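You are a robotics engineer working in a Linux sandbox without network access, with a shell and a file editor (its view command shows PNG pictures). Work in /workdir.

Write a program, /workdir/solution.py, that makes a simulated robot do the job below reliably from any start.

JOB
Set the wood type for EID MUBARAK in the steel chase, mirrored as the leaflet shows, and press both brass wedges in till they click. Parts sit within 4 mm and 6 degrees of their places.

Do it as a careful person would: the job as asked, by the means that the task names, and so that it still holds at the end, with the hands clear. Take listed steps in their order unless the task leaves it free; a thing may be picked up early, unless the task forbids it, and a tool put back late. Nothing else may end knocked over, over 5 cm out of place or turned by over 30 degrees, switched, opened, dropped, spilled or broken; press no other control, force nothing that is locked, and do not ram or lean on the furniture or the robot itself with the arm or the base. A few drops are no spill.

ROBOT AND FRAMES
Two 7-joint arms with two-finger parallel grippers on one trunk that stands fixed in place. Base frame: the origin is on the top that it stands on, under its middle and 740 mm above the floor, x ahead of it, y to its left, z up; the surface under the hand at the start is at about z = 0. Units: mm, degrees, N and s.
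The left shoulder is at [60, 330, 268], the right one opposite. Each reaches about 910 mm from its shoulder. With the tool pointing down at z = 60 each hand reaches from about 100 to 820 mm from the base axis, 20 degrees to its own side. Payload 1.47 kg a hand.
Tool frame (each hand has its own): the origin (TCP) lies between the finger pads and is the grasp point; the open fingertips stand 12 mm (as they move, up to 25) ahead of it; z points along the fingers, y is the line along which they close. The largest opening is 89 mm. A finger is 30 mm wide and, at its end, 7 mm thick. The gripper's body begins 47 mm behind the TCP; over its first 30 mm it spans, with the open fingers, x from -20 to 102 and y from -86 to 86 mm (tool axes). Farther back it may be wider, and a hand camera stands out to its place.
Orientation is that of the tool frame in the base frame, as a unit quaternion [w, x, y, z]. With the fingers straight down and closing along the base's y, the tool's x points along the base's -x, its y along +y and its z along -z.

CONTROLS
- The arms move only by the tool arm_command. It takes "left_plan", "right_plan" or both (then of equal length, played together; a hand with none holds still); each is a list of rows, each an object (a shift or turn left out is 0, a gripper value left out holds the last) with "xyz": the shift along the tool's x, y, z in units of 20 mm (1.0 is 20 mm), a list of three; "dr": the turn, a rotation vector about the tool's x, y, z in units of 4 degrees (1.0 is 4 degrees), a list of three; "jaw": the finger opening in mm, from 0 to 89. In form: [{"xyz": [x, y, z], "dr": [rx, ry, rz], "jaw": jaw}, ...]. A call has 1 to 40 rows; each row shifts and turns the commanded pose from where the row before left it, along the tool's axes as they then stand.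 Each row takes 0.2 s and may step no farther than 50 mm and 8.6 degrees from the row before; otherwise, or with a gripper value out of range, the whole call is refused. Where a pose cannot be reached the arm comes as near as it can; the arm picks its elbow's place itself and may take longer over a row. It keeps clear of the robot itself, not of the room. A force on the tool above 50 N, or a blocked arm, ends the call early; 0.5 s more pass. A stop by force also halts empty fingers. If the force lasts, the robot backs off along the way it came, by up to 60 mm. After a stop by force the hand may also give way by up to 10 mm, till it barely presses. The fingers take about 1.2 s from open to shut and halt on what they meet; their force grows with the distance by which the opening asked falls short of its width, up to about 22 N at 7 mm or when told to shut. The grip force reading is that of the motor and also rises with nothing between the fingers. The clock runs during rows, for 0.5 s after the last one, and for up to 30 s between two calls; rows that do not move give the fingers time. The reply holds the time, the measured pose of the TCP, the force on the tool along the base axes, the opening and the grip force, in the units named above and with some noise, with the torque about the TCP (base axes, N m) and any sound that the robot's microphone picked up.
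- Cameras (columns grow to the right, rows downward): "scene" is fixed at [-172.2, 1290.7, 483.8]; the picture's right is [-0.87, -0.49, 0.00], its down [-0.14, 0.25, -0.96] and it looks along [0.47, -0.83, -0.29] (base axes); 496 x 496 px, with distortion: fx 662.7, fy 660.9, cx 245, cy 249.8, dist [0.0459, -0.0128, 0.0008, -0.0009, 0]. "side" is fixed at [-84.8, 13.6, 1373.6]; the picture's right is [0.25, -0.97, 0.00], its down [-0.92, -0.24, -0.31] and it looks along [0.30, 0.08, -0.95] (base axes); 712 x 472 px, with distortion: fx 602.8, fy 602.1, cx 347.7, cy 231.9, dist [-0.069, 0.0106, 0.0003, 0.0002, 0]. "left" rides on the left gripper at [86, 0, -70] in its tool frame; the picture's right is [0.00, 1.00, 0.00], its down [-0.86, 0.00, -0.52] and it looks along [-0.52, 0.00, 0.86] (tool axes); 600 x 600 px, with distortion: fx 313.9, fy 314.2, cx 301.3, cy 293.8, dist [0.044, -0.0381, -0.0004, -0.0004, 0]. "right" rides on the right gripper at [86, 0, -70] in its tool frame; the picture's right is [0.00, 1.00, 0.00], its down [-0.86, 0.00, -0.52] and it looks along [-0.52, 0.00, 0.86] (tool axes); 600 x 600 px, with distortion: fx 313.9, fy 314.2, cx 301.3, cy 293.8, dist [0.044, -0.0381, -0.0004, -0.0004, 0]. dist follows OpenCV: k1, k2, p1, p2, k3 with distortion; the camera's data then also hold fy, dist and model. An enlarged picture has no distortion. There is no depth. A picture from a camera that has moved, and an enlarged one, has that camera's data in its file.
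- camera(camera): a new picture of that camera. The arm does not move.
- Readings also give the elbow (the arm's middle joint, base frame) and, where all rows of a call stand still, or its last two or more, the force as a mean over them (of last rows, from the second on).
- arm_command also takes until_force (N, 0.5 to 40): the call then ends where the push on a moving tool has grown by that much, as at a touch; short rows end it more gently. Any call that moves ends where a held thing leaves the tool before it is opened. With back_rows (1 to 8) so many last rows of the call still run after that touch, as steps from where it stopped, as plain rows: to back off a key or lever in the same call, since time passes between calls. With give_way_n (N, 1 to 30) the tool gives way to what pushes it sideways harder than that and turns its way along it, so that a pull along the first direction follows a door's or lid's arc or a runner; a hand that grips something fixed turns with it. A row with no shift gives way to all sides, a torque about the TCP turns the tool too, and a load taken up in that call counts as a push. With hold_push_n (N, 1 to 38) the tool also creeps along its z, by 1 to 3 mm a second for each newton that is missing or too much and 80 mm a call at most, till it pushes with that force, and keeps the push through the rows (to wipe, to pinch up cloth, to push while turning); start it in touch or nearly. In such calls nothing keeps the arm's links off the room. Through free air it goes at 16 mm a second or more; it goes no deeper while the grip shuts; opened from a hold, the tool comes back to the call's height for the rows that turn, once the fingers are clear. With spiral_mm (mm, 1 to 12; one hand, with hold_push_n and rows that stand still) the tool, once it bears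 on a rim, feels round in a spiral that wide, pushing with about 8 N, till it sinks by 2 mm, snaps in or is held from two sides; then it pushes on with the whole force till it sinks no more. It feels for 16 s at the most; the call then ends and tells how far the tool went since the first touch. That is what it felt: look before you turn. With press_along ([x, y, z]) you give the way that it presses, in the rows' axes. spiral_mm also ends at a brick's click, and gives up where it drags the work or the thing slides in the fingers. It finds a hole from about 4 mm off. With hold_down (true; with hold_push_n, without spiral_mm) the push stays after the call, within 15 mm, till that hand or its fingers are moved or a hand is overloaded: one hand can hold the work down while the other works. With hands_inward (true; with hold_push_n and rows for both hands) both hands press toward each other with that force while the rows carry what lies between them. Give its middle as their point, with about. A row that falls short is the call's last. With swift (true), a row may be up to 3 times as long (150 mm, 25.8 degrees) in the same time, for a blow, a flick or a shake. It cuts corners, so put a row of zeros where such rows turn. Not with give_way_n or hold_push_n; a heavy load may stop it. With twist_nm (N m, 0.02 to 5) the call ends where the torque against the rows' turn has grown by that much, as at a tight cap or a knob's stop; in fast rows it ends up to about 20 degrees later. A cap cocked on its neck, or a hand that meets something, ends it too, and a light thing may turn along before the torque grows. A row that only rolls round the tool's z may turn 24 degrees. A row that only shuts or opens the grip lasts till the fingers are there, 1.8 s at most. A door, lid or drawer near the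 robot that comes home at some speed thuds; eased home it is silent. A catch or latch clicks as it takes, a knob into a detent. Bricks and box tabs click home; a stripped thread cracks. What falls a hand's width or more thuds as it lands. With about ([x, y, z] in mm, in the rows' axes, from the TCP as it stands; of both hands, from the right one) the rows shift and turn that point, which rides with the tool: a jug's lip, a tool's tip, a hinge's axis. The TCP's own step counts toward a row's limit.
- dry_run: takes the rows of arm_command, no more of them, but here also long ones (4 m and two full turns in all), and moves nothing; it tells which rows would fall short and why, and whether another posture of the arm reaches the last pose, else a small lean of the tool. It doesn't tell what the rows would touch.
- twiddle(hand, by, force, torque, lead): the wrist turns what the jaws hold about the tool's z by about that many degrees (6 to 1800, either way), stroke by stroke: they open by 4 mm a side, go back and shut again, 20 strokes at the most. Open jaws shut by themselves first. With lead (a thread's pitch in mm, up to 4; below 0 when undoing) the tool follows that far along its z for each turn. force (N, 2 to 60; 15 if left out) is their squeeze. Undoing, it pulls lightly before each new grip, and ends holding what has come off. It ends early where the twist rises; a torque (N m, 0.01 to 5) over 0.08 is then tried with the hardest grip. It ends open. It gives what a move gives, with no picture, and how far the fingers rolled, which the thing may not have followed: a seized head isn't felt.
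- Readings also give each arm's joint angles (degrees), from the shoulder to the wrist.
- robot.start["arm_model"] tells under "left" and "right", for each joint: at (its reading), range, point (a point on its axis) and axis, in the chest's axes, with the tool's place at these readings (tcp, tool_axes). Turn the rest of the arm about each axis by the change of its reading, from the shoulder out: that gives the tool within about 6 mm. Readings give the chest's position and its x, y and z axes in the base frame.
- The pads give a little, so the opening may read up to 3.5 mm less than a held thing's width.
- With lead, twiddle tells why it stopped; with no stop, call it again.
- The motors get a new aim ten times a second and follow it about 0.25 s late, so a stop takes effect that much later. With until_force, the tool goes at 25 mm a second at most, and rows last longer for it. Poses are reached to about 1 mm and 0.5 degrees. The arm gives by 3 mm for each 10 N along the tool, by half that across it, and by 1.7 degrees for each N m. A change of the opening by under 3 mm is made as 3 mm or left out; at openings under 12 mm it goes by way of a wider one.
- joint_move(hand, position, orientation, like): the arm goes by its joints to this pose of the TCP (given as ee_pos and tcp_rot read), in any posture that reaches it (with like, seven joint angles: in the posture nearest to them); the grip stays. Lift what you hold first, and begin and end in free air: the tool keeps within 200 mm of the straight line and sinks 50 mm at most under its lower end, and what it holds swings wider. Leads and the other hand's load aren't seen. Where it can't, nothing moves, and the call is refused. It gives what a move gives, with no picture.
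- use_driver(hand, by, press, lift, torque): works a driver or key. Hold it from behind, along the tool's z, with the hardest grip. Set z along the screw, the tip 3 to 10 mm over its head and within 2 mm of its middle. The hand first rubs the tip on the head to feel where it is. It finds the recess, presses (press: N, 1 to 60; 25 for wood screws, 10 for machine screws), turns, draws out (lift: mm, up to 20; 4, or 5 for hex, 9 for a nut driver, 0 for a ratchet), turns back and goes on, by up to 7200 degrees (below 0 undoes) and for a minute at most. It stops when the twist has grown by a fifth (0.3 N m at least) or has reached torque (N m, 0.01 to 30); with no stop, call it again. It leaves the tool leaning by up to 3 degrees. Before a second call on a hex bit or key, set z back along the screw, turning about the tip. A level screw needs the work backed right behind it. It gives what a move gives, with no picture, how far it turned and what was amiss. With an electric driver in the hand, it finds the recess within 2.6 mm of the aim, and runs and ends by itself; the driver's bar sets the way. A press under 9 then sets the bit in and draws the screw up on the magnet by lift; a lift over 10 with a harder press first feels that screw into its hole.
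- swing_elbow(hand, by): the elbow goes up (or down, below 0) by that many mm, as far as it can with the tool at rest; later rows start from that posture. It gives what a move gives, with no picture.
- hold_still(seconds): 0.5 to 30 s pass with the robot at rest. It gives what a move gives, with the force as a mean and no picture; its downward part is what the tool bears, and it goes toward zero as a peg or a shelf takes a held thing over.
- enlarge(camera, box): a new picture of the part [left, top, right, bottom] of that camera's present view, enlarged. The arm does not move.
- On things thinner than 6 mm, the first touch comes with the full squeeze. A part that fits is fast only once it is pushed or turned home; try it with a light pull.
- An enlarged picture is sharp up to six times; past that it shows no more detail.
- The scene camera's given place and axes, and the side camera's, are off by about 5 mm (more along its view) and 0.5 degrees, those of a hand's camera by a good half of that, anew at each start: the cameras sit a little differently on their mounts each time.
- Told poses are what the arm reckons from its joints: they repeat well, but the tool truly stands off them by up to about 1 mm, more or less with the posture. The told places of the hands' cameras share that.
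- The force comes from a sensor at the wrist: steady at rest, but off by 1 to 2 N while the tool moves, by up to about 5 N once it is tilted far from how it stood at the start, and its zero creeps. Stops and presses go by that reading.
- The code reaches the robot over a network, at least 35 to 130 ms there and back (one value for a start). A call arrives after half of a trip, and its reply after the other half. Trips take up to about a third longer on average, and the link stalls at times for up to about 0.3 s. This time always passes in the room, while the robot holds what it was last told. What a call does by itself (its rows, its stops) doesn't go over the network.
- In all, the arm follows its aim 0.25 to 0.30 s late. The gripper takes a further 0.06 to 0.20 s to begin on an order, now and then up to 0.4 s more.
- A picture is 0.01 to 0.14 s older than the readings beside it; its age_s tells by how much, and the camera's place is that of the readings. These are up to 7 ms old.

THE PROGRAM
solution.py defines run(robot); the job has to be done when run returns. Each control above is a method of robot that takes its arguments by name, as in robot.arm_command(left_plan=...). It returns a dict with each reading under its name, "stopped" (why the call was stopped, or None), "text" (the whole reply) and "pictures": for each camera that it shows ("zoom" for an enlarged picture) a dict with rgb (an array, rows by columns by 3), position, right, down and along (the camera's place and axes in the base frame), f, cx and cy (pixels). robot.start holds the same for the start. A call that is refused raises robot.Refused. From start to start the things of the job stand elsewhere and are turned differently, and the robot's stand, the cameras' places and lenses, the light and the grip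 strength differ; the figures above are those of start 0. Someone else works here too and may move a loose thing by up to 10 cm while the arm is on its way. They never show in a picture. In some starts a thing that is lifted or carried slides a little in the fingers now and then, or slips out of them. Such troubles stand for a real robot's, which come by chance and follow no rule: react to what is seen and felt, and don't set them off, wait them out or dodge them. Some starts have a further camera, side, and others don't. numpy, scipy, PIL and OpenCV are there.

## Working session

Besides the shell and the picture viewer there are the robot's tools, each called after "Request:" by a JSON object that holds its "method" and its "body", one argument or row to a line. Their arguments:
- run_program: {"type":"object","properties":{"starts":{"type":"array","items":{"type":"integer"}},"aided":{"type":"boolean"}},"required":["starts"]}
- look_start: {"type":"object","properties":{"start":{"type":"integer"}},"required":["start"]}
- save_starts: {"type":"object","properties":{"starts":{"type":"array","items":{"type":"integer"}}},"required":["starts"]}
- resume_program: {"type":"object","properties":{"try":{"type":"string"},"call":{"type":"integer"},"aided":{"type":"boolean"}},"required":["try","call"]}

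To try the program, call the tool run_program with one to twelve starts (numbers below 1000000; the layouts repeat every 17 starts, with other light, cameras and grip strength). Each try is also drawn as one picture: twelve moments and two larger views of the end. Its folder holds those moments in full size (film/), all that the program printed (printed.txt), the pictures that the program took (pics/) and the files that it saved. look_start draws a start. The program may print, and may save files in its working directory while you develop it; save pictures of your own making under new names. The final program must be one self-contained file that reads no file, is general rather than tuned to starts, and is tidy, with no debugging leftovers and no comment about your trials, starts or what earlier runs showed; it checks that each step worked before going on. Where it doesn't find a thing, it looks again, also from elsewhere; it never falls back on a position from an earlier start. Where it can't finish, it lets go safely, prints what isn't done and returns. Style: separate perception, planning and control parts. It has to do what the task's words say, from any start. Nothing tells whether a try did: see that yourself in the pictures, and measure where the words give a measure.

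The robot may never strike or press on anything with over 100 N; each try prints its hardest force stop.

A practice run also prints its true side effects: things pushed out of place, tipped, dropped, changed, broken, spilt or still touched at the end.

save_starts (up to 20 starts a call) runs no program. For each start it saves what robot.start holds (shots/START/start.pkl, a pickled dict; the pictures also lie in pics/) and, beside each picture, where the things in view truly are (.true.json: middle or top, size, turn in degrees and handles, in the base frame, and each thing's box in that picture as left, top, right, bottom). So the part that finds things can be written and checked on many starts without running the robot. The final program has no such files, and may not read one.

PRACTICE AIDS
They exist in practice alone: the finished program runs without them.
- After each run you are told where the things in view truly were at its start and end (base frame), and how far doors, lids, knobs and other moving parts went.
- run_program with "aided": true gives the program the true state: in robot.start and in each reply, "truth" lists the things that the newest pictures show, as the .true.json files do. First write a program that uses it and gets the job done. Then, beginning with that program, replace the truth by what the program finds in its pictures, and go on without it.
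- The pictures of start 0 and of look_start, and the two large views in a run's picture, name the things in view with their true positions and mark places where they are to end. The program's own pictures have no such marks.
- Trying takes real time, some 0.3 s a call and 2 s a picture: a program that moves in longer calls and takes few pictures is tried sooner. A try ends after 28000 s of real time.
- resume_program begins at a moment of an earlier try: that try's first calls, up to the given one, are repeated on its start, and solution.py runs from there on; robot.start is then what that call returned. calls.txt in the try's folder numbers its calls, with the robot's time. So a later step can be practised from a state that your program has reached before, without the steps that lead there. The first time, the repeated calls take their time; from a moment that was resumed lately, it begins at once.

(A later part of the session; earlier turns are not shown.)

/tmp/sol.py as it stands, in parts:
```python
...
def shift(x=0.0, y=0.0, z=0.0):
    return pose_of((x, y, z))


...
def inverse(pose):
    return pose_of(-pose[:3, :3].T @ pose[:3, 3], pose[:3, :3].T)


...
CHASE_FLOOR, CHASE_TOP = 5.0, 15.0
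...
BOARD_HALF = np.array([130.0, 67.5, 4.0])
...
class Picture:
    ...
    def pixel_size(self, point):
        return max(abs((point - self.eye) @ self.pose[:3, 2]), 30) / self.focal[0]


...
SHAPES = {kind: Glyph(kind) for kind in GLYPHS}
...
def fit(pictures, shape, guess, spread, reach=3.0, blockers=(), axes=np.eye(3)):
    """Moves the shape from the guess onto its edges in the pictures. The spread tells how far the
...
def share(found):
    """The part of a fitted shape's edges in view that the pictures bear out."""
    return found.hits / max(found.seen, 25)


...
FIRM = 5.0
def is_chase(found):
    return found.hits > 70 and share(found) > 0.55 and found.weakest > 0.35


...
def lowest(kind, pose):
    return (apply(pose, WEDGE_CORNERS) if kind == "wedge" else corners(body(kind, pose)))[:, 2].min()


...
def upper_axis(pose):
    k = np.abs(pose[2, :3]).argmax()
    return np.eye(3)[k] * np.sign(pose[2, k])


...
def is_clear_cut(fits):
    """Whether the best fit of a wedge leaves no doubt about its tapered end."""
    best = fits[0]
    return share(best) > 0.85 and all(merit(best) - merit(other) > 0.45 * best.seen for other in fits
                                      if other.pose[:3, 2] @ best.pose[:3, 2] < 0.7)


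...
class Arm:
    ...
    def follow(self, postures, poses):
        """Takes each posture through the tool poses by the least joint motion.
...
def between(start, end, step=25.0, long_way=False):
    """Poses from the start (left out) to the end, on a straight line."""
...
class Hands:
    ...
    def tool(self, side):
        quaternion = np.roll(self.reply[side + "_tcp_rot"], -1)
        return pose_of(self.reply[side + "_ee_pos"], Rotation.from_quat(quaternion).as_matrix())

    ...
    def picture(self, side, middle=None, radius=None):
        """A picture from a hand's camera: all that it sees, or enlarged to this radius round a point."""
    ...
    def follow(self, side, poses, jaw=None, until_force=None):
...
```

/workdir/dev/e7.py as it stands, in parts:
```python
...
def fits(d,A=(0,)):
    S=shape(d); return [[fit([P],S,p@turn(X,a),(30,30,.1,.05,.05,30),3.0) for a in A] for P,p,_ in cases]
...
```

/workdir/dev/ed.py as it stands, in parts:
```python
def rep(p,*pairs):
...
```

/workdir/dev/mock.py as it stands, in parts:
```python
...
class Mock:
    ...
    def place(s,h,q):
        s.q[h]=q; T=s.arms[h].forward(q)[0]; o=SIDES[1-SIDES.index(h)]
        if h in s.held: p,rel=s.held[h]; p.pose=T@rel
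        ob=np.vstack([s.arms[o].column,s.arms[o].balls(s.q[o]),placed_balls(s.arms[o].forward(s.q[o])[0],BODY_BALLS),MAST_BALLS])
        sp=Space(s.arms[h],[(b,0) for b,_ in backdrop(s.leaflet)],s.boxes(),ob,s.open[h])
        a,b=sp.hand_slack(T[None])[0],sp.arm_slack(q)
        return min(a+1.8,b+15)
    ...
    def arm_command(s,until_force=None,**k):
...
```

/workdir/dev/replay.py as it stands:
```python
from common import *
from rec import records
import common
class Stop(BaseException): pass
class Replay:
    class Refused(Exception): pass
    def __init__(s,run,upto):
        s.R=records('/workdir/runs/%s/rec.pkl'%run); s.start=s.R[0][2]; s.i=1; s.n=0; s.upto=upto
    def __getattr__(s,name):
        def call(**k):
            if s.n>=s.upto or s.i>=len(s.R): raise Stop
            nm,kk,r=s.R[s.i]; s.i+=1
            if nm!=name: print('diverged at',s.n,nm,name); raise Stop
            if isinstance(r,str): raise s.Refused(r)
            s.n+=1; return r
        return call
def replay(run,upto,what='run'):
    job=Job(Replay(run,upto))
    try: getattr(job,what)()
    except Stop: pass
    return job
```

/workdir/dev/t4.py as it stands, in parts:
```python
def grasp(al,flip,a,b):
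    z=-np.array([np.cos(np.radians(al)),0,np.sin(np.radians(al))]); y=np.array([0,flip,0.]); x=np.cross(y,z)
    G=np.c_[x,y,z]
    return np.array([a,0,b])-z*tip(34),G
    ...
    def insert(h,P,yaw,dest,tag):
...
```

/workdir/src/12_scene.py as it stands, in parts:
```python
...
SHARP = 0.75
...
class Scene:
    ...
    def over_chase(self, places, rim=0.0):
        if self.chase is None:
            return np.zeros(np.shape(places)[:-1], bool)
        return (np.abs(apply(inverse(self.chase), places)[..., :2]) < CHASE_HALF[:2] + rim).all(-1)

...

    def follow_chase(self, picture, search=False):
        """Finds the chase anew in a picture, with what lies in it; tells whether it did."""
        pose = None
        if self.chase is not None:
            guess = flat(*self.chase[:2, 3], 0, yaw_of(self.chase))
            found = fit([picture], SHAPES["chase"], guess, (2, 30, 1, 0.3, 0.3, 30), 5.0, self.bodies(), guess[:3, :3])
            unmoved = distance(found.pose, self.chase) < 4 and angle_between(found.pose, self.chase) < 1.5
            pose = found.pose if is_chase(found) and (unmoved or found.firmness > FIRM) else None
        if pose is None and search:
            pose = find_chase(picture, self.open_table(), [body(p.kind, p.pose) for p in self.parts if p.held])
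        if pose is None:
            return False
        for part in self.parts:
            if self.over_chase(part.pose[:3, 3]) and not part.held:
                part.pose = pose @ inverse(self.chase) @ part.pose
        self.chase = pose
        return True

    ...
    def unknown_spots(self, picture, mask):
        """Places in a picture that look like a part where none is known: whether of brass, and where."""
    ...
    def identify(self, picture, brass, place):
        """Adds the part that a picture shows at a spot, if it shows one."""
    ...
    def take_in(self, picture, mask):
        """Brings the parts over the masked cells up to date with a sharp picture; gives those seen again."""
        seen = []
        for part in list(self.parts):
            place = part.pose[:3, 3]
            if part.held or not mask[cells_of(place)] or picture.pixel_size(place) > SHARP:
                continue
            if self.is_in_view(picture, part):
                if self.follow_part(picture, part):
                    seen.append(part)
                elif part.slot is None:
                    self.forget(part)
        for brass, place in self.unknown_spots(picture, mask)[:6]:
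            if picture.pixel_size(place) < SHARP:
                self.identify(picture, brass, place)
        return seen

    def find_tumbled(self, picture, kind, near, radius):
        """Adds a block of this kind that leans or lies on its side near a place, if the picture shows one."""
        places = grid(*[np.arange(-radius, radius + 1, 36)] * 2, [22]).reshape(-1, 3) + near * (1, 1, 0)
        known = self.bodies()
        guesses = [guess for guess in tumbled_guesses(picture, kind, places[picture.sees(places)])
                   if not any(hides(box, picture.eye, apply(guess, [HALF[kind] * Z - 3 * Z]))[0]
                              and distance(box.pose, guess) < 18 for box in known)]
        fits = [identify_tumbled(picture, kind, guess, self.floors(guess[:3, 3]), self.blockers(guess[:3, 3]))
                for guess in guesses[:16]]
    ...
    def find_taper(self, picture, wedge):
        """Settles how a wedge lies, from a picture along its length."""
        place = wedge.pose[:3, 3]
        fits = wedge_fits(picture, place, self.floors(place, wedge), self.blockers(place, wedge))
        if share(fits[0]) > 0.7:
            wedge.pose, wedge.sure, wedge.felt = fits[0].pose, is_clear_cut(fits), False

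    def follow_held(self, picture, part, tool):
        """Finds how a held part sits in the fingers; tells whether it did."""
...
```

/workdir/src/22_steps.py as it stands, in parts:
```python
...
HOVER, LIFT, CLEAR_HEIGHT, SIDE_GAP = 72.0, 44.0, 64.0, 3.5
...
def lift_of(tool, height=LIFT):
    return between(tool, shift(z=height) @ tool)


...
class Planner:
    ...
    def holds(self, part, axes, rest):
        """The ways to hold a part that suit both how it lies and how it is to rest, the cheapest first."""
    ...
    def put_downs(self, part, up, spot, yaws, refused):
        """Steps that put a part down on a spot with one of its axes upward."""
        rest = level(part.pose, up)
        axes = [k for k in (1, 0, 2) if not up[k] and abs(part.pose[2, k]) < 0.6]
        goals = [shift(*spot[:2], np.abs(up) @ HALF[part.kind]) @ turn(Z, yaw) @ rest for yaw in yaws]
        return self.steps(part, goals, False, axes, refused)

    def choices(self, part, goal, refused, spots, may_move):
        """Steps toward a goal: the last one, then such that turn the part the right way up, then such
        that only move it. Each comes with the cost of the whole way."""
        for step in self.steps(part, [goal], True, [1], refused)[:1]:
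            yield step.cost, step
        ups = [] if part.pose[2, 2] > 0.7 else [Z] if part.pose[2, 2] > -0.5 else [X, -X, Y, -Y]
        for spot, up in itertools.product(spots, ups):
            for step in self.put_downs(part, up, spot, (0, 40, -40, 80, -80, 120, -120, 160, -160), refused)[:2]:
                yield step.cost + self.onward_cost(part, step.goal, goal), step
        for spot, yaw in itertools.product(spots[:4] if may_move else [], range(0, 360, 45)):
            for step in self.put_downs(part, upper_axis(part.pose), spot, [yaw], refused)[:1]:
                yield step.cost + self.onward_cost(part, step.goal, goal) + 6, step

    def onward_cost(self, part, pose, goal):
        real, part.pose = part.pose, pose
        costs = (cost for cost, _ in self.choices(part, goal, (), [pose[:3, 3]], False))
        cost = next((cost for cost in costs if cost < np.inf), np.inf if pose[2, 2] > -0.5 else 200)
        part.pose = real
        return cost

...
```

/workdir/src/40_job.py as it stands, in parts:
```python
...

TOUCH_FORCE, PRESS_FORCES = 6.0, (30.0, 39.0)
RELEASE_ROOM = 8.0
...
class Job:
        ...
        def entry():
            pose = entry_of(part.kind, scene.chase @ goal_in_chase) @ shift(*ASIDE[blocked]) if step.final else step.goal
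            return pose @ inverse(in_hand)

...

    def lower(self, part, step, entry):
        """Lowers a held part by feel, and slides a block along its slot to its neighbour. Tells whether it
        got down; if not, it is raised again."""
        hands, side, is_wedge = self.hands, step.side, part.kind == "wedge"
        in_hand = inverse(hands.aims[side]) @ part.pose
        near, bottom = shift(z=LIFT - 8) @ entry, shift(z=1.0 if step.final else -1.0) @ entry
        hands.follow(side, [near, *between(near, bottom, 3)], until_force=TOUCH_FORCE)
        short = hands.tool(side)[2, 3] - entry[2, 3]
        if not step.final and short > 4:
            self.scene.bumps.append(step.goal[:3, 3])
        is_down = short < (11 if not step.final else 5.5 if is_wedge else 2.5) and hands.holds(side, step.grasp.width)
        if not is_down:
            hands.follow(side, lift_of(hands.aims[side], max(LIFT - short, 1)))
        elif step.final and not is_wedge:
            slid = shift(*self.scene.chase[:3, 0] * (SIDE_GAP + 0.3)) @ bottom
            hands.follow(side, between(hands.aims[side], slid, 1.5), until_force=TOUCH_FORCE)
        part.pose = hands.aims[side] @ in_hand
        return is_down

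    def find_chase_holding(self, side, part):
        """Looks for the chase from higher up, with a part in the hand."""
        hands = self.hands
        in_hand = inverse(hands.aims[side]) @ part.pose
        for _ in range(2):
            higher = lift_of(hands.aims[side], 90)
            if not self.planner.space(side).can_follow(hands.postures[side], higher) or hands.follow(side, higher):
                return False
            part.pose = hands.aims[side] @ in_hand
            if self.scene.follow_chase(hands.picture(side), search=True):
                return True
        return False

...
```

View /tmp/a.png

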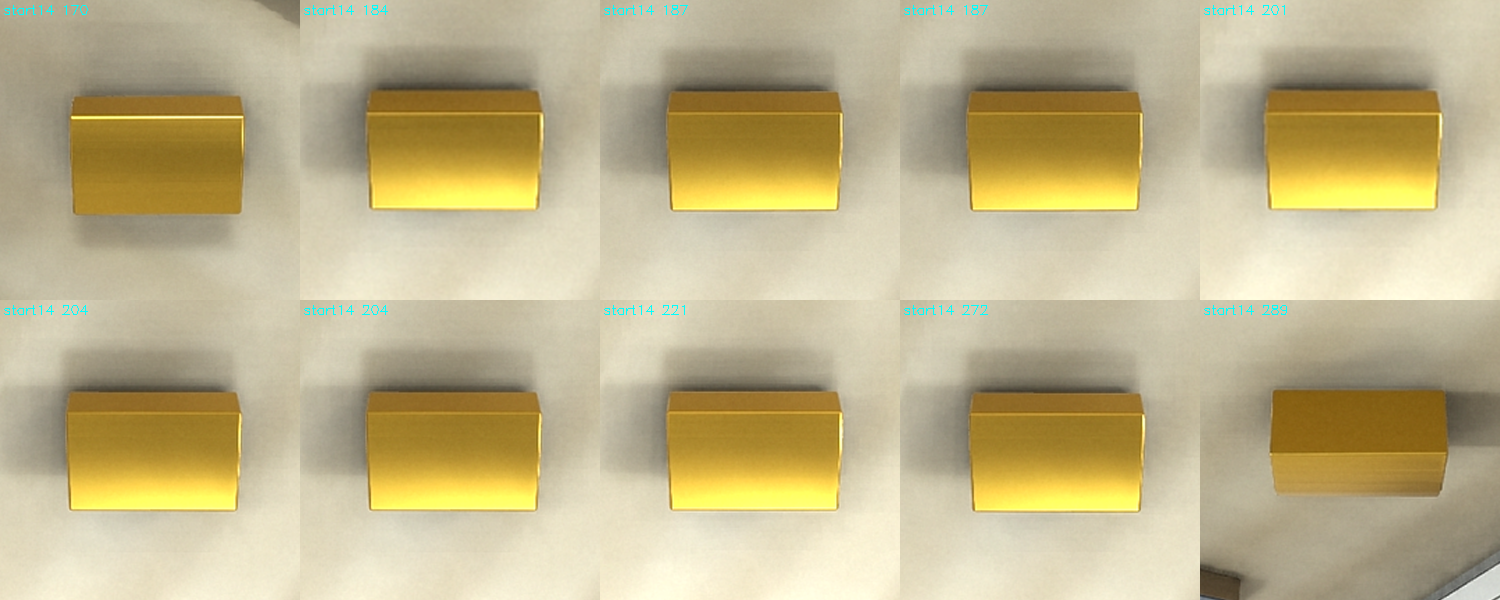

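```bash
cd /workdir; cat dev/resume.py dev/snap.py | head -60; cat > solution.py <<'EOF'
import numpy as np
from scipy.spatial.transform import Rotation
def run(robot):
    r = robot.start
    side = min(("left", "right"), key=lambda s: r[s + "_ee_pos"][2])
    z0 = r[side + "_ee_pos"][2]
    print(side, r[side + "_ee_pos"], r[side + "_contact_force"])
    for k in range(4):
        R = Rotation.from_quat(np.roll(r[side + "_tcp_rot"], -1)).as_matrix()
        left = r[side + "_ee_pos"][2] - (z0 - 7.0)
        if left < 0.7: break
        step = R.T @ np.array([0, 0, -left / 3]) / 20
        r = robot.arm_command(**{side + "_plan": [{"xyz": step.tolist()}] * 3}, until_force=6)
        print(r[side + "_ee_pos"], r[side + "_contact_force"], r[side + "_torque"], str(r["stopped"])[:30])
EOF
```

```text
def _resumed(robot):
    st = _pickle.load(open('/workdir/state.pkl', 'rb')); now = robot.start; robot.start = st['start']
    job = Job(robot); job.hands.note(robot.hold_still(seconds=0.5)); job.hands.aims = {s: job.hands.tool(s) for s in SIDES}; job.hands.mounts = st['mounts']
    S = job.scene; S.leaflet, S.chase, S.boards, S.table_points, S.last_seen = st['leaflet'], st['chase'], st['boards'], st['points'], st['last']
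    for kind, pose, sure, k, held in st['parts']:
        p = Part(kind, pose, sure); p.slot = None if k is None else SLOTS[k]; S.parts.append(p)
    return job
def _run(robot):
    job = _resumed(robot)
    try: EXPERIMENT(job)
    except CannotFinish as e: print('cannot', e)
    job.let_go()
# snap.py RUN CALL : the job's state at that call, for dev/resume.py
import sys,pickle,importlib.util; sys.path.insert(0,'/workdir/dev')
from replay import Replay,Stop
run,n=sys.argv[1],int(sys.argv[2])
spec=importlib.util.spec_from_file_location('old','/workdir/runs/%s/solution.py'%run); old=importlib.util.module_from_spec(spec); spec.loader.exec_module(old)
R=Replay(run,n); job=old.Job(R)
try: job.run()
except Stop: pass
S=job.scene; idx=lambda p: next((k for k,s in enumerate(old.SLOTS) if s is p.slot),None)
pickle.dump(dict(start=R.start,leaflet=S.leaflet,chase=S.chase,boards=S.boards,points=S.table_points,mounts=job.hands.mounts,last=getattr(S,'last_seen',{}),
   parts=[(p.kind,p.pose,p.sure,idx(p),p.held) for p in S.parts]),open('/workdir/state.pkl','wb'))
print(R.n,[(p.kind,idx(p),p.held) for p in S.parts])
```

Request:
{"method": "resume_program", "body": {
  "try": "015_start14",
  "call": 102
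}}

```text
start 14: the program ran to its end; ended at 143 s after 3 calls; force stops 0; side effects: type i is still touched; picture: runs/016_start14/film.png
truly, at the start (base frame, mm): steel type chase middle [328.0, 182.0, 8.0], turned -90.0 degrees; crescent type block middle [216.0, 81.0, 12.0], turned -170.0 degrees; letter e type block middle [141.0, 508.0, 12.0], turned 95.0 degrees; letter i type block middle [396.0, -88.0, 20.0], turned 96.0 degrees; letter d type block middle [445.0, 285.0, 12.0], turned 136.0 degrees; star type block middle [531.0, 528.0, 12.0], turned -33.0 degrees; letter m type block middle [135.0, -136.0, 12.0], turned 176.0 degrees; letter u type block middle [193.0, 147.0, 12.0], turned 26.0 degrees; letter b type block middle [240.0, -5.0, 20.0], turned -163.0 degrees; letter a type block middle [305.0, -126.0, 15.0], turned -106.0 degrees; letter r type block middle [350.0, 446.0, 20.0], turned -10.0 degrees; letter a type block middle [321.0, -182.0, 12.0], turned 164.0 degrees; letter k type block middle [153.0, 227.0, 12.0], turned 124.0 degrees; brass wedge middle [534.0, 442.0, 8.0], turned 4.0 degrees; brass wedge middle [444.0, 91.0, 8.0], turned -150.0 degrees; type leaflet middle [617.0, 193.0, 133.0], turned -89.0 degrees
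truly, at the end (base frame, mm): steel type chase middle [328.0, 182.0, 8.0], turned -90.0 degrees; crescent type block middle [356.0, 126.0, 17.0], turned -90.0 degrees; letter e type block middle [356.0, 153.0, 17.0], turned -90.0 degrees; letter i type block middle [356.0, 174.0, 17.0], turned -90.0 degrees; letter d type block middle [445.0, 285.0, 12.0], turned 136.0 degrees; star type block middle [531.0, 528.0, 12.0], turned -33.0 degrees; letter m type block middle [135.0, -136.0, 12.0], turned 176.0 degrees; letter u type block middle [193.0, 147.0, 12.0], turned 26.0 degrees; letter b type block middle [240.0, -5.0, 20.0], turned -163.0 degrees; letter a type block middle [305.0, -126.0, 15.0], turned -106.0 degrees; letter r type block middle [350.0, 446.0, 20.0], turned -10.0 degrees; letter a type block middle [321.0, -182.0, 12.0], turned 164.0 degrees; letter k type block middle [153.0, 227.0, 12.0], turned 124.0 degrees; brass wedge middle [534.0, 442.0, 8.0], turned 4.0 degrees; brass wedge middle [444.0, 91.0, 8.0], turned -150.0 degrees; type board middle [345.0, -38.0, 4.0], turned -90.0 degrees
left [357.0, 183.0, 50.1] [0.0, 0.2, -0.1]
[356.9, 182.8, 49.9] [-0.5, 0.1, 0.4] [0.0, 0.05, -0.01] stopped in row 3 (left hand): 
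[356.8, 182.9, 49.4] [-0.6, 0.3, -0.9] [0.0, 0.04, -0.02] stopped in row 3 (left hand): 
[357.0, 183.1, 43.3] [-0.7, -0.6, -0.4] [0.01, 0.09, -0.03] None
```

```bash
cd /workdir; cat > solution.py <<'EOF'
import numpy as np
from scipy.spatial.transform import Rotation
def run(robot):
    r = robot.start
    side = min(("left", "right"), key=lambda s: r[s + "_ee_pos"][2])
    z0 = r[side + "_ee_pos"][2]
    print(side, r[side + "_ee_pos"], r[side + "_contact_force"])
    for k in range(9):
        R = Rotation.from_quat(np.roll(r[side + "_tcp_rot"], -1)).as_matrix()
        step = R.T @ np.array([0, 0, -0.8]) / 20
        r = robot.arm_command(**{side + "_plan": [{"xyz": step.tolist()}]})
        print(r[side + "_ee_pos"], r[side + "_contact_force"], r[side + "_torque"], str(r["stopped"])[:30])
        if np.linalg.norm(r[side + "_contact_force"]) > 18: break
EOF
```

```text
(no output)
```

Request:
{"method": "resume_program", "body": {
  "try": "015_start14",
  "call": 102
}}

```text
start 14: the program ran to its end; ended at 147 s after 9 calls; force stops 0; side effects: type i is still touched; picture: runs/017_start14/film.png
truly, at the start (base frame, mm): steel type chase middle [328.0, 182.0, 8.0], turned -90.0 degrees; crescent type block middle [216.0, 81.0, 12.0], turned -170.0 degrees; letter e type block middle [141.0, 508.0, 12.0], turned 95.0 degrees; letter i type block middle [396.0, -88.0, 20.0], turned 96.0 degrees; letter d type block middle [445.0, 285.0, 12.0], turned 136.0 degrees; star type block middle [531.0, 528.0, 12.0], turned -33.0 degrees; letter m type block middle [135.0, -136.0, 12.0], turned 176.0 degrees; letter u type block middle [193.0, 147.0, 12.0], turned 26.0 degrees; letter b type block middle [240.0, -5.0, 20.0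], turned -163.0 degrees; letter a type block middle [305.0, -126.0, 15.0], turned -106.0 degrees; letter r type block middle [350.0, 446.0, 20.0], turned -10.0 degrees; letter a type block middle [321.0, -182.0, 12.0], turned 164.0 degrees; letter k type block middle [153.0, 227.0, 12.0], turned 124.0 degrees; brass wedge middle [534.0, 442.0, 8.0], turned 4.0 degrees; brass wedge middle [444.0, 91.0, 8.0], turned -150.0 degrees; type leaflet middle [617.0, 193.0, 133.0], turned -89.0 degrees
truly, at the end (base frame, mm): steel type chase middle [328.0, 182.0, 8.0], turned -90.0 degrees; crescent type block middle [356.0, 126.0, 17.0], turned -90.0 degrees; letter e type block middle [356.0, 153.0, 17.0], turned -90.0 degrees; letter i type block middle [356.0, 174.0, 17.0], turned -90.0 degrees; letter d type block middle [445.0, 285.0, 12.0], turned 136.0 degrees; star type block middle [531.0, 528.0, 12.0], turned -33.0 degrees; letter m type block middle [135.0, -136.0, 12.0], turned 176.0 degrees; letter u type block middle [193.0, 147.0, 12.0], turned 26.0 degrees; letter b type block middle [240.0, -5.0, 20.0], turned -163.0 degrees; letter a type block middle [305.0, -126.0, 15.0], turned -106.0 degrees; letter r type block middle [350.0, 446.0, 20.0], turned -10.0 degrees; letter a type block middle [321.0, -182.0, 12.0], turned 164.0 degrees; letter k type block middle [153.0, 227.0, 12.0], turned 124.0 degrees; brass wedge middle [534.0, 442.0, 8.0], turned 4.0 degrees; brass wedge middle [444.0, 91.0, 8.0], turned -150.0 degrees; type board middle [345.0, -38.0, 4.0], turned -90.0 degrees
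left [357.0, 183.0, 50.1] [0.0, 0.2, -0.1]
[357.1, 182.9, 50.1] [-1.5, 0.2, 2.2] [0.02, 0.01, -0.02] None
[356.9, 182.8, 49.9] [-0.9, 0.2, 2.0] [-0.07, 0.06, -0.03] None
[356.3, 183.2, 47.9] [0.5, 0.5, -0.6] [-0.06, 0.08, -0.01] None
[356.5, 183.1, 47.7] [-0.5, 0.0, -0.6] [0.07, 0.09, -0.02] None
[356.7, 182.8, 46.9] [-0.4, -0.2, 0.0] [0.0, 0.07, -0.03] None
[356.7, 183.1, 45.7] [0.2, -0.1, -0.4] [0.01, 0.04, -0.01] None
[356.8, 183.2, 44.3] [-1.9, -0.5, -0.1] [-0.03, 0.07, -0.04] None
[356.7, 183.3, 44.3] [-1.1, 0.1, -0.1] [-0.03, 0.04, -0.03] None
[356.8, 182.9, 43.3] [-0.5, -0.1, 0.4] [-0.01, 0.06, -0.02] None
```

```bash
cd /workdir; cat > solution.py <<'EOF'
import numpy as np
from scipy.spatial.transform import Rotation
def run(robot):
    r = robot.start
    side = min(("left", "right"), key=lambda s: r[s + "_ee_pos"][2])
    print(side, r[side + "_ee_pos"], r[side + "_contact_force"])
    R = Rotation.from_quat(np.roll(r[side + "_tcp_rot"], -1)).as_matrix()
    step = R.T @ np.array([0, 0, -0.7]) / 20
    r = robot.arm_command(**{side + "_plan": [{"xyz": step.tolist()}] * 10}, until_force=14)
    print(r[side + "_ee_pos"], r[side + "_contact_force"], r[side + "_torque"], str(r["stopped"])[:30])
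EOF
```

```text
(no output)
```

Request:
{"method": "resume_program", "body": {
  "try": "015_start14",
  "call": 102
}}

```text
start 14: the program ran to its end; ended at 142 s after 1 calls; force stops 0; side effects: type i is still touched; picture: runs/018_start14/film.png
truly, at the start (base frame, mm): steel type chase middle [328.0, 182.0, 8.0], turned -90.0 degrees; crescent type block middle [216.0, 81.0, 12.0], turned -170.0 degrees; letter e type block middle [141.0, 508.0, 12.0], turned 95.0 degrees; letter i type block middle [396.0, -88.0, 20.0], turned 96.0 degrees; letter d type block middle [445.0, 285.0, 12.0], turned 136.0 degrees; star type block middle [531.0, 528.0, 12.0], turned -33.0 degrees; letter m type block middle [135.0, -136.0, 12.0], turned 176.0 degrees; letter u type block middle [193.0, 147.0, 12.0], turned 26.0 degrees; letter b type block middle [240.0, -5.0, 20.0], turned -163.0 degrees; letter a type block middle [305.0, -126.0, 15.0], turned -106.0 degrees; letter r type block middle [350.0, 446.0, 20.0], turned -10.0 degrees; letter a type block middle [321.0, -182.0, 12.0], turned 164.0 degrees; letter k type block middle [153.0, 227.0, 12.0], turned 124.0 degrees; brass wedge middle [534.0, 442.0, 8.0], turned 4.0 degrees; brass wedge middle [444.0, 91.0, 8.0], turned -150.0 degrees; type leaflet middle [617.0, 193.0, 133.0], turned -89.0 degrees
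truly, at the end (base frame, mm): steel type chase middle [328.0, 182.0, 8.0], turned -90.0 degrees; crescent type block middle [356.0, 126.0, 17.0], turned -90.0 degrees; letter e type block middle [356.0, 153.0, 17.0], turned -90.0 degrees; letter i type block middle [356.0, 174.0, 18.0], turned -90.0 degrees; letter d type block middle [445.0, 285.0, 12.0], turned 136.0 degrees; star type block middle [531.0, 528.0, 12.0], turned -33.0 degrees; letter m type block middle [135.0, -136.0, 12.0], turned 176.0 degrees; letter u type block middle [193.0, 147.0, 12.0], turned 26.0 degrees; letter b type block middle [240.0, -5.0, 20.0], turned -163.0 degrees; letter a type block middle [305.0, -126.0, 15.0], turned -106.0 degrees; letter r type block middle [350.0, 446.0, 20.0], turned -10.0 degrees; letter a type block middle [321.0, -182.0, 12.0], turned 164.0 degrees; letter k type block middle [153.0, 227.0, 12.0], turned 124.0 degrees; brass wedge middle [534.0, 442.0, 8.0], turned 4.0 degrees; brass wedge middle [444.0, 91.0, 8.0], turned -150.0 degrees; type board middle [345.0, -38.0, 4.0], turned -90.0 degrees
left [357.0, 183.0, 50.1] [0.0, 0.2, -0.1]
[356.7, 182.9, 44.0] [-0.2, -0.2, -0.1] [0.01, 0.02, -0.01] None
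```

Request:
{"method": "resume_program", "body": {
  "try": "015_start14",
  "call": 114
}}

```text
start 14: the program ran to its end; ended at 155 s after 1 calls; force stops 0; side effects: type i is still touched; picture: runs/019_start14/film.png
truly, at the start (base frame, mm): steel type chase middle [328.0, 182.0, 8.0], turned -90.0 degrees; crescent type block middle [216.0, 81.0, 12.0], turned -170.0 degrees; letter e type block middle [141.0, 508.0, 12.0], turned 95.0 degrees; letter i type block middle [396.0, -88.0, 20.0], turned 96.0 degrees; letter d type block middle [445.0, 285.0, 12.0], turned 136.0 degrees; star type block middle [531.0, 528.0, 12.0], turned -33.0 degrees; letter m type block middle [135.0, -136.0, 12.0], turned 176.0 degrees; letter u type block middle [193.0, 147.0, 12.0], turned 26.0 degrees; letter b type block middle [240.0, -5.0, 20.0], turned -163.0 degrees; letter a type block middle [305.0, -126.0, 15.0], turned -106.0 degrees; letter r type block middle [350.0, 446.0, 20.0], turned -10.0 degrees; letter a type block middle [321.0, -182.0, 12.0], turned 164.0 degrees; letter k type block middle [153.0, 227.0, 12.0], turned 124.0 degrees; brass wedge middle [534.0, 442.0, 8.0], turned 4.0 degrees; brass wedge middle [444.0, 91.0, 8.0], turned -150.0 degrees; type leaflet middle [617.0, 193.0, 133.0], turned -89.0 degrees
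truly, at the end (base frame, mm): steel type chase middle [328.0, 182.0, 8.0], turned -90.0 degrees; crescent type block middle [356.0, 126.0, 17.0], turned -90.0 degrees; letter e type block middle [356.0, 153.0, 17.0], turned -90.0 degrees; letter i type block middle [357.0, 175.0, 24.0], turned -90.0 degrees; letter d type block middle [445.0, 285.0, 12.0], turned 136.0 degrees; star type block middle [531.0, 528.0, 12.0], turned -33.0 degrees; letter m type block middle [135.0, -136.0, 12.0], turned 176.0 degrees; letter u type block middle [193.0, 147.0, 12.0], turned 26.0 degrees; letter b type block middle [240.0, -5.0, 20.0], turned -163.0 degrees; letter a type block middle [305.0, -126.0, 15.0], turned -106.0 degrees; letter r type block middle [350.0, 446.0, 20.0], turned -10.0 degrees; letter a type block middle [321.0, -182.0, 12.0], turned 164.0 degrees; letter k type block middle [153.0, 227.0, 12.0], turned 124.0 degrees; brass wedge middle [534.0, 442.0, 8.0], turned 4.0 degrees; brass wedge middle [444.0, 91.0, 8.0], turned -150.0 degrees; type board middle [345.0, -38.0, 4.0], turned -90.0 degrees
left [357.9, 184.2, 51.6] [-0.1, -0.2, -0.2]
[357.1, 184.0, 49.8] [-2.0, -0.5, 1.5] [-0.06, 0.16, -0.05] stopped in row 10 (left hand):
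```

```bash
cd /workdir; cat dev/ed.py; sed -n 135,373p src/11_finding.py
```

```text
def rep(p,*pairs):
    p='/workdir/src/'+p if '/' not in p else p; s=open(p).read()
    for a,b in zip(pairs[::2],pairs[1::2]):
        if isinstance(a,tuple):
            i=s.index(a[0]); j=s.index(a[1],i+1) if a[1] else len(s); s=s[:i]+b+s[j:]
        else:
            assert s.count(a)==1,(s.count(a),a); s=s.replace(a,b)
    open(p,'w').write(s)
            cv2.fillPoly(canvas, [np.int32((p[:, ::-1] / PATCH_STEP + PATCH_CELLS / 2) * fine) for p in turned], 1.0)
            drawn.append(cv2.resize(canvas, (PATCH_CELLS,) * 2, interpolation=cv2.INTER_AREA))
        glyph, cover = cv2.GaussianBlur(drawn[0], (0, 0), 0.5).ravel(), drawn[1].ravel()
        centred = np.average(glyph, weights=cover) - glyph
        faces.append(cover * centred / np.sqrt(np.sum(cover * centred ** 2) * cover.sum()))
        covers.append(cover / cover.sum())
    return np.array(faces).T, np.array(covers).T


TYPE_FACES, TYPE_COVERS = type_templates()


def match_type(picture, plane, wanted, kinds=tuple(GLYPHS)):
    """The cells of a plane grid that may hold a glyph, and their match with each kind at each yaw."""
    blur = 0.4 * PATCH_STEP / picture.pixel_size(plane[wanted].mean(0))
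    view = woodiness(picture.colours(plane, blur))
    view -= view.mean()
    busy = cv2.blur(view ** 2, (13, 13)) - cv2.blur(view, (13, 13)) ** 2 > 0.08 ** 2
    windows = np.lib.stride_tricks.sliding_window_view(np.pad(view, PATCH_CELLS // 2, "edge"), (PATCH_CELLS,) * 2)
    patches = windows[wanted & busy].reshape(-1, PATCH_CELLS ** 2)
    chosen = np.repeat([kind in kinds for kind in GLYPHS], len(TYPE_YAWS))
    faces, covers = TYPE_FACES[:, chosen], TYPE_COVERS[:, chosen]
    scatter = np.maximum(patches ** 2 @ covers - (patches @ covers) ** 2, 0) + 0.08 ** 2
    return plane[wanted & busy], (patches @ faces / np.sqrt(scatter)).reshape(-1, len(kinds), len(TYPE_YAWS))


def level_grid(places, z, step):
    low, high = places.min(0) - 24, places.max(0) + 24
    return grid(np.arange(low[0], high[0], step), np.arange(low[1], high[1], step), [z])[:, :, 0]


def cells_of(places):
    return tuple(np.clip(np.round((places[..., k] - TABLE[0, 0, k]) / TABLE_STEP).astype(int), 0, TABLE.shape[k] - 1)
                 for k in (0, 1))


def spot_type(picture, mask):
    """Places over the masked cells of the table that look like a glyph, the likeliest first."""
    level = level_grid(TABLE[mask], 26.0, PATCH_STEP)
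    places, matches = match_type(picture, level, mask[cells_of(level)])
    scores = (matches.max(2) - 0.08 * (np.array(list(GLYPHS)) == "I")).max(1, initial=0)
    spots = []
    while scores.size and scores.max() > 0.55:
        spots.append((float(scores.max()), places[scores.argmax()]))
        scores[np.linalg.norm(places - spots[-1][1], axis=1) < 21] = 0
    return spots


def spot_brass(picture, mask):
    """Places over the masked cells of the table that have the colour and size of a wedge."""
    level = level_grid(TABLE[mask], 11.0, 1.5)
    rgb, wanted = picture.colours(level, 0.8), mask[cells_of(level)]
    yellow = yellowness(rgb)
    brass = (yellow > np.percentile(yellow[wanted], 70) + 0.22) & (rgb[..., 1] > 0.6 * rgb[..., 0])
    brass = cv2.morphologyEx((brass & picture.sees(level)).astype(np.uint8), cv2.MORPH_OPEN, np.ones((5, 5)))
    count, labels = cv2.connectedComponents(brass)
    blobs = [labels == k for k in range(1, count)]
    return sorted(((float(yellow[blob].mean()), level[blob].mean(0)) for blob in blobs
                   if 200 < blob.sum() * 1.5 ** 2 < 2500 and wanted[blob].mean() > 0.3), key=lambda spot: -spot[0])


# ---- Telling what a thing is and how it lies ----

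def body(kind, pose):
    return Box(pose, HALF[kind])


def lowest(kind, pose):
    return (apply(pose, WEDGE_CORNERS) if kind == "wedge" else corners(body(kind, pose)))[:, 2].min()


def level(pose, axis):
    """The orientation that a pose takes when one of its axes is turned upward by the shortest way."""
    up = pose[:3, :3] @ axis
    hinge = unit(np.cross(up, Z))
    return turn(hinge, swing(hinge, up, Z)) @ pose_of(axes=pose[:3, :3])


def upper_axis(pose):
    k = np.abs(pose[2, :3]).argmax()
    return np.eye(3)[k] * np.sign(pose[2, k])


def at_height(kind, pose, eye, floor):
    """The pose, moved along the line of sight until the part's lowest corner is at this height."""
    ray = pose[:3, 3] - eye
    return shift(*ray * (floor - lowest(kind, pose)) / ray[2]) @ pose


def settle(picture, kind, found, floors, blockers, shapes=SHAPES):
    """Of the ways in which a freely fitted part can rest, the one that the picture bears out best.
    Its error is raised where that way is an unusual one; the floors map heights to such a rise."""
    up = upper_axis(found.pose)
    face = apply(found.pose, up * HALF[kind])
    lying = shift(*face) @ level(found.pose, up) @ shift(*-up * HALF[kind])
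    ray, options = face - picture.eye, []
    for floor, doubt in floors.items():
        guess = shift(*ray * (floor - lowest(kind, lying)) / ray[2]) @ lying
        resting = fit([picture], shapes[kind], guess, LEVEL, 2.0, blockers)
        options.append(resting._replace(error=resting.error + doubt))
        if angle_between(lying, found.pose) > 5:
            guess = at_height(kind, found.pose, picture.eye, floor)
            leaning = fit([picture], shapes[kind], guess, LEANING, 1.5, blockers)
            options.append(leaning._replace(error=1.2 * leaning.error + 0.02 + 0.02 * (floor > 0) + doubt
                                            + 0.02 * max(abs(lowest(kind, leaning.pose) - floor) - 1, 0)))
    return min(options, key=lambda option: option.error)


def star_upright(picture, pose, blockers):
    """Of the five poses that look alike in a star's glyph, the one that fits its block."""
    centre = shift(0, -1.6, 0)
    poses = [pose @ centre @ turn(Z, 72 * k) @ inverse(centre) for k in range(5)]
    rims = [find_edges(picture, face_rim("star"), candidate, 1.5, blockers) for candidate in poses]
    return poses[np.argmax([np.sum(rim.weights * np.exp(-(rim.offsets / 0.6) ** 2)) for rim in rims])]


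def stands_alone(picture, pose):
    """Whether a bar is of ink, with plain wood beside it and nothing like it beyond its ends: so the
    glyph I differs from the stem of another glyph and from a shadow."""
    colours = picture.colours(apply(pose, grid((-5.3, 0, 5.3), np.arange(-13, 14, 2), [10])[:, :, 0]))
    beyond = picture.colours(apply(pose, grid((-20, 20), (-1, 0, 1), [11.5])[:, :, 0][..., [1, 0, 2]])).mean(1)
    ink, sides = np.median(colours[1], 0), colours[[0, 2]]
    wood = np.percentile(woodiness(sides) - woodiness(ink), 15, axis=1) > 0.25
    warmer = np.median(warmth(sides), 1) - warmth(ink) > 0.08
    ends = np.linalg.norm(np.log((beyond + 10) / (ink + 10)), axis=1) > 0.2
    return (wood & warmer).any() and ends.all()


def identify_type(picture, place, blockers):
    """The kind and the free fit of a glyph near a place; both are None where there is none."""
    around = level_grid(place[None] + [[-16], [16]], 26.0, PATCH_STEP)
    places, matches = match_type(picture, around, np.linalg.norm(around - place, axis=-1) < 13)
    if not len(places):
        return None, None
    best, options = matches.max(0), []
    for _ in range(7):
        k, j = np.unravel_index(best.argmax(), best.shape)
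        best[k, (j + np.arange(-2, 3)) % len(TYPE_YAWS)] = -1
        kind = list(GLYPHS)[k]
        if kind in ("star", "I"):
            best[k] = -1
        guess = flat(*places[matches[:, k, j].argmax()] - 11.5 * Z, TYPE_YAWS[j])
        options.append((kind, fit([picture], SHAPES[kind], guess, FREE, 4.0, blockers)))
    kind, found = max(options, key=lambda option: merit(option[1]))
    if share(found) < 0.85 or found.seen < 0.55 * len(SHAPES[kind].signs) or not -8 < lowest(kind, found.pose) < 32:
        return None, None
    if kind == "I" and not stands_alone(picture, found.pose):
        return None, None
    return kind, found._replace(pose=star_upright(picture, found.pose, blockers)) if kind == "star" else found


def tumbled_guesses(picture, kind, places):
    """Poses near the places in which a block's glyph, tilted in any way, matches; the best first."""
    cells = grid(*[np.arange(-40, 40.1, PATCH_STEP)] * 2, [0])[:, :, 0]
    wanted = np.abs(cells).max(-1) <= 18
    slants = [np.eye(4)] + [turn(apply(turn(Z, heading), X), slant)
                            for slant, count in ((28, 6), (46, 10), (60, 14)) for heading in np.arange(count) * 360 / count]
    guesses = []
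    for place, slant in itertools.product(places, slants):
        sight = unit(picture.eye - place)
        hinge = unit(np.cross(Z, sight))
        plane = shift(*place) @ turn(hinge, swing(hinge, Z, sight)) @ slant
        if plane[2, 2] > -0.3:
            middles, matches = match_type(picture, apply(plane, cells), wanted, [kind])
            if matches.max(initial=0) > 0.6:
                cell, _, k = np.unravel_index(matches.argmax(), matches.shape)
                face = pose_of(middles[cell], plane[:3, :3]) @ turn(Z, TYPE_YAWS[k]) @ shift(z=-HALF[kind][2])
                guesses.append((matches.max(), face))
    return [pose for _, pose in sorted(guesses, key=lambda guess: -guess[0])]


def identify_tumbled(picture, kind, guess, floors, blockers):
    """The fit of a block that may lean or lie on its side, if both its glyph and its wood are there; else None."""
    guess = at_height(kind, guess, picture.eye, min(floors))
    found = fit([picture], SHAPES[kind], guess, (30, 30, 10, 20, 20, 30), 4.0, blockers)
    if share(found) < 0.75 or found.seen < 0.45 * len(SHAPES[kind].signs):
        return None
    centre = shift(0, -1.6, 0)
    alike = [found.pose @ centre @ turn(Z, 72 * k) @ inverse(centre) for k in range(5 if kind == "star" else 1)]
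    found = max((fit([picture], SECOND_SHAPES[kind], pose, FREE, 3.0, blockers) for pose in alike), key=merit)
    found = settle(picture, kind, found, floors, blockers, SECOND_SHAPES)
    return found if share(found) > 0.75 else None


def track(picture, kind, pose, floors, blockers, shapes):
    """The fit of a part that lies within some millimetres of a pose."""
    guesses = [pose, shift(*pose[:3, 3]) @ level(pose, upper_axis(pose))]
    guesses += [slide(picture, shapes[kind], guess, 8.0, blockers) for guess in guesses]
    fits = [fit([picture], shapes[kind], guess, (10, 10, 4, 8, 8, 10), reach, blockers)
            for guess, reach in zip(guesses, (5.0, 5.0, 2.0, 2.0))]
    free = max(fits, key=merit)
    resting = settle(picture, kind, free, floors, blockers, shapes)
    alike = distance(resting.pose, free.pose) < 6 and angle_between(resting.pose, free.pose) < 6
    return free._replace(pose=resting.pose) if alike and share(free) > share(resting) else resting


def fit_in_hand(picture, shapes, kind, guess, tool):
    spread = (2, 0.5, 1.5, 0.7, 5, 0.7) if kind == "wedge" else (5, 0.5, 3, 0.7, 8, 1.5)
    return max((fit([picture], shapes[kind], guess, spread, reach, axes=tool[:3, :3]) for reach in (2.5, 7.0)), key=merit)


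def hangs_upside_down(picture, pose, tool):
    """Whether a held wedge fits the picture better with its tapered end the other way."""
    upright, turned = (merit(fit_in_hand(picture, SHAPES, "wedge", pose @ turn(Y, angle), tool)) for angle in (0, 180))
    return turned > upright


def wedge_fits(picture, place, floors, blockers):
    """Fits of a wedge near a place, one for each way that it may rest, the best first."""
    ways = (turn(Y, -90), 360), (np.eye(4), 180), (turn(Y, 180), 180), (turn(X, 90), 360)
    outlines = [fit([picture], SECOND_SHAPES["wedge"], flat(*place, yaw) @ way, (30, 30, 5, 15, 15, 30), 6.0, blockers)
                for way, turns in ways for yaw in range(0, turns, 30)]
    guesses = [found.pose for found in distinct(outlines, 5)]
    aside = unit(np.cross(guesses[0][:3, 1], place - picture.eye))
    guesses += [shift(*offset * aside) @ guesses[0] @ turn(Y, angle) for offset in (0, 4, -4) for angle in (0, 90, 180, 270)]
    fits = [fit([picture], SHAPES["wedge"], guess, (30, 30, 3, 12, 12, 30), 3.0, blockers) for guess in guesses]
    return distinct([settle(picture, "wedge", found, floors, blockers) for found in distinct(fits, 5)], 5)


def distinct(fits, most):
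    """The best fits of a wedge that point different ways."""
    chosen = []
    for found in sorted(fits, key=merit, reverse=True):
        if len(chosen) < most and all(found.pose[:3, 2] @ other.pose[:3, 2] < 0.9 for other in chosen):
            chosen.append(found)
    return chosen


def shows_brass(picture, pose, blockers):
    """Whether a good part of a wedge's outline has brass inside it."""
    edges = find_edges(picture, SECOND_SHAPES["wedge"], pose, 3.0, blockers)
    return edges.weights.sum() > 0.3 * max(len(edges.weights), 25)


def is_clear_cut(fits):
    """Whether the best fit of a wedge leaves no doubt about its tapered end."""
    best = fits[0]
    return share(best) > 0.85 and all(merit(best) - merit(other) > 0.45 * best.seen for other in fits
                                      if other.pose[:3, 2] @ best.pose[:3, 2] < 0.7)
```

```bash
cd /workdir; cp -r src /tmp/src_015; cat > /tmp/e.py <<'EOF'
import sys; sys.path.insert(0,'/workdir/dev')
from ed import rep
rep('12_scene.py',
'''            pose = found.pose if is_chase(found) and (unmoved or found.firmness > FIRM) else None
''','''            if is_chase(found) and (unmoved or found.firmness > FIRM):
                pose = found.pose
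            elif unmoved and found.hits > 70 and self.shows_set_type(picture):
                pose = found.pose
''',
'''    def follow_chase(self, picture, search=False):''',
'''    def shows_set_type(self, picture):
        """Whether a picture shows any of the blocks that are set, still in its place."""
        return any(share(fit([picture], SHAPES[part.kind], part.pose, (2, 2, 1, 1, 1, 1), 3.0)) > 0.7
                   for part in self.parts if part.slot and part.kind not in ("I", "wedge"))

    def follow_chase(self, picture, search=False):''',
'''        for brass, place in self.unknown_spots(picture, mask)[:6]:
            if picture.pixel_size(place) < SHARP:
                self.identify(picture, brass, place)
        return seen
''','''        for brass, place in self.unknown_spots(picture, mask)[:6]:
            if picture.pixel_size(place) < SHARP:
                self.identify(picture, brass, place)
        self.raise_sunken()
        return seen

    def raise_sunken(self):
        """Raises the parts that were seen a little too low onto the table or the board."""
        for part in self.parts:
            if not part.held and not self.over_chase(part.pose[:3, 3]):
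                depths = np.array([0, 2 * BOARD_HALF[2]]) - lowest(part.kind, part.pose)
                part.pose = shift(z=depths[depths < 2.5].max(initial=0)) @ part.pose
''',
'''            wedge.pose, wedge.sure, wedge.felt = fits[0].pose, is_clear_cut(fits), False
''','''            wedge.pose, wedge.sure, wedge.felt = fits[0].pose, is_clear_cut(fits), False
            self.raise_sunken()
''')
rep('22_steps.py',
'''            for step in self.put_downs(part, upper_axis(part.pose), spot, [yaw], refused)[:1]:
                yield step.cost + self.onward_cost(part, step.goal, goal) + 6, step
''','''            if yaw or np.linalg.norm((spot - part.pose[:3, 3])[:2]) > 30:
                for step in self.put_downs(part, upper_axis(part.pose), spot, [yaw], refused)[:1]:
                    yield step.cost + self.onward_cost(part, step.goal, goal) + 6, step
''')
rep('40_job.py',
'''TOUCH_FORCE, PRESS_FORCES = 6.0, (30.0, 39.0)''','''TOUCH_FORCE, EASING_FORCE, PRESS_FORCES = 6.0, 14.0, (30.0, 39.0)''',
('''    def lower(self, part, step, entry):''','''    def find_chase_holding'''),
'''    def lower(self, part, step, entry):
        """Lowers a held part by feel, eases it past the slot's rim, and slides a block to its neighbour.
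        Tells whether it got down; if not, it is raised again."""
        hands, side, is_wedge = self.hands, step.side, part.kind == "wedge"
        in_hand = inverse(hands.aims[side]) @ part.pose
        allowed = 11 if not step.final else 5.5 if is_wedge else 2.5
        near, bottom = shift(z=LIFT - 8) @ entry, shift(z=1.0 if step.final else -1.0) @ entry
        hands.follow(side, [near, *between(near, bottom, 3)], until_force=TOUCH_FORCE)
        short = hands.tool(side)[2, 3] - entry[2, 3]
        for _ in range(3 * step.final):
            if allowed <= short < CHASE_TOP - CHASE_FLOOR + 2:
                bottom = shift(z=(3 if is_wedge else 1) - short) @ hands.aims[side]
                hands.follow(side, between(hands.aims[side], bottom, 0.7), until_force=EASING_FORCE)
                short = hands.tool(side)[2, 3] - entry[2, 3]
        if not step.final and short > 4:
            self.scene.bumps.append(step.goal[:3, 3])
        is_down = short < allowed and hands.holds(side, step.grasp.width)
        if not is_down:
            hands.follow(side, lift_of(hands.aims[side], max(LIFT - short, 1)))
        elif step.final and not is_wedge:
            slid = shift(*self.scene.chase[:3, 0] * (SIDE_GAP + 0.3)) @ bottom
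            hands.follow(side, between(hands.aims[side], slid, 1.5), until_force=TOUCH_FORCE)
        part.pose = hands.aims[side] @ in_hand
        return is_down

''')
EOF
python3 /tmp/e.py; cat dev/common.py dev/replay.py | head -70
```

```text
import sys,pickle,glob,json,time; sys.path[:0]=['/workdir','/workdir/dev']
import mk
open('/tmp/sol.py','w').write(mk.source()); sys.path.insert(0,'/tmp')
from sol import *
import sol
from lib_dev import load,truth,wr
np.set_printoptions(suppress=True,precision=2,linewidth=200)
def kind_of(n):
    w=n.split()
    return 'wedge' if 'wedge' in n else 'chase' if 'chase' in n else 'board' if 'board' in n else 'leaflet' if 'leaflet' in n else w[1].upper() if w[0]=='letter' else w[0]
def tpose(t):
    k=kind_of(t['name']); c=t['centre']
    if k in('chase','board'): return flat(c[0],c[1],0,t['yaw']+90*(k=='board' and t['size'][0]<t['size'][1]))
    if k=='wedge': return flat(c[0],c[1],t['foot_top_z'][0]+7.5,t['yaw'])@turn(Y,-90) if t['tilt']>45 else flat(c[0],c[1],t['foot_top_z'][0]+10.5,t['yaw'])
    return flat(c[0],c[1],sum(t['foot_top_z'])/2,t['yaw'])
def draw(pic,items,k=1):
    im=cv2.resize(pic.rgb.astype(np.uint8),None,fx=k,fy=k,interpolation=cv2.INTER_CUBIC)
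    for shape,pose,col in items:
        p,_,_=shape.edges(apply(inverse(pose),pic.eye)); p=apply(pose,p); p=p[pic.sees(p)]
        for u in (pic.project(p)+.5)*k-.5: cv2.circle(im,(int(u[0]*16),int(u[1]*16)),16,col,-1,cv2.LINE_AA,4)
    return im
def tile(ims,n,sz,labels=None):
    out=[]
    for i,im in enumerate(ims):
        k=sz/max(im.shape[:2]); im=cv2.resize(im,None,fx=k,fy=k,interpolation=cv2.INTER_AREA if k<1 else cv2.INTER_CUBIC)
        c=np.zeros((sz,sz,3),np.uint8); c[:im.shape[0],:im.shape[1]]=im[:sz,:sz]
        if labels: cv2.putText(c,str(labels[i]),(3,14),0,0.45,(0,255,255),1)
        out.append(c)
    while len(out)%n: out.append(out[0]*0)
    return np.vstack([np.hstack(out[i:i+n]) for i in range(0,len(out),n)])
def pk(f): return pickle.load(open(f,'rb'))
def show(p): return f'{p[:3,3]} yaw {yaw_of(p):.1f} z {p[:3,2]}'
from common import *
from rec import records
import common
class Stop(BaseException): pass
class Replay:
    class Refused(Exception): pass
    def __init__(s,run,upto):
        s.R=records('/workdir/runs/%s/rec.pkl'%run); s.start=s.R[0][2]; s.i=1; s.n=0; s.upto=upto
    def __getattr__(s,name):
        def call(**k):
            if s.n>=s.upto or s.i>=len(s.R): raise Stop
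            nm,kk,r=s.R[s.i]; s.i+=1
            if nm!=name: print('diverged at',s.n,nm,name); raise Stop
            if isinstance(r,str): raise s.Refused(r)
            s.n+=1; return r
        return call
def replay(run,upto,what='run'):
    job=Job(Replay(run,upto))
    try: getattr(job,what)()
    except Stop: pass
    return job
```

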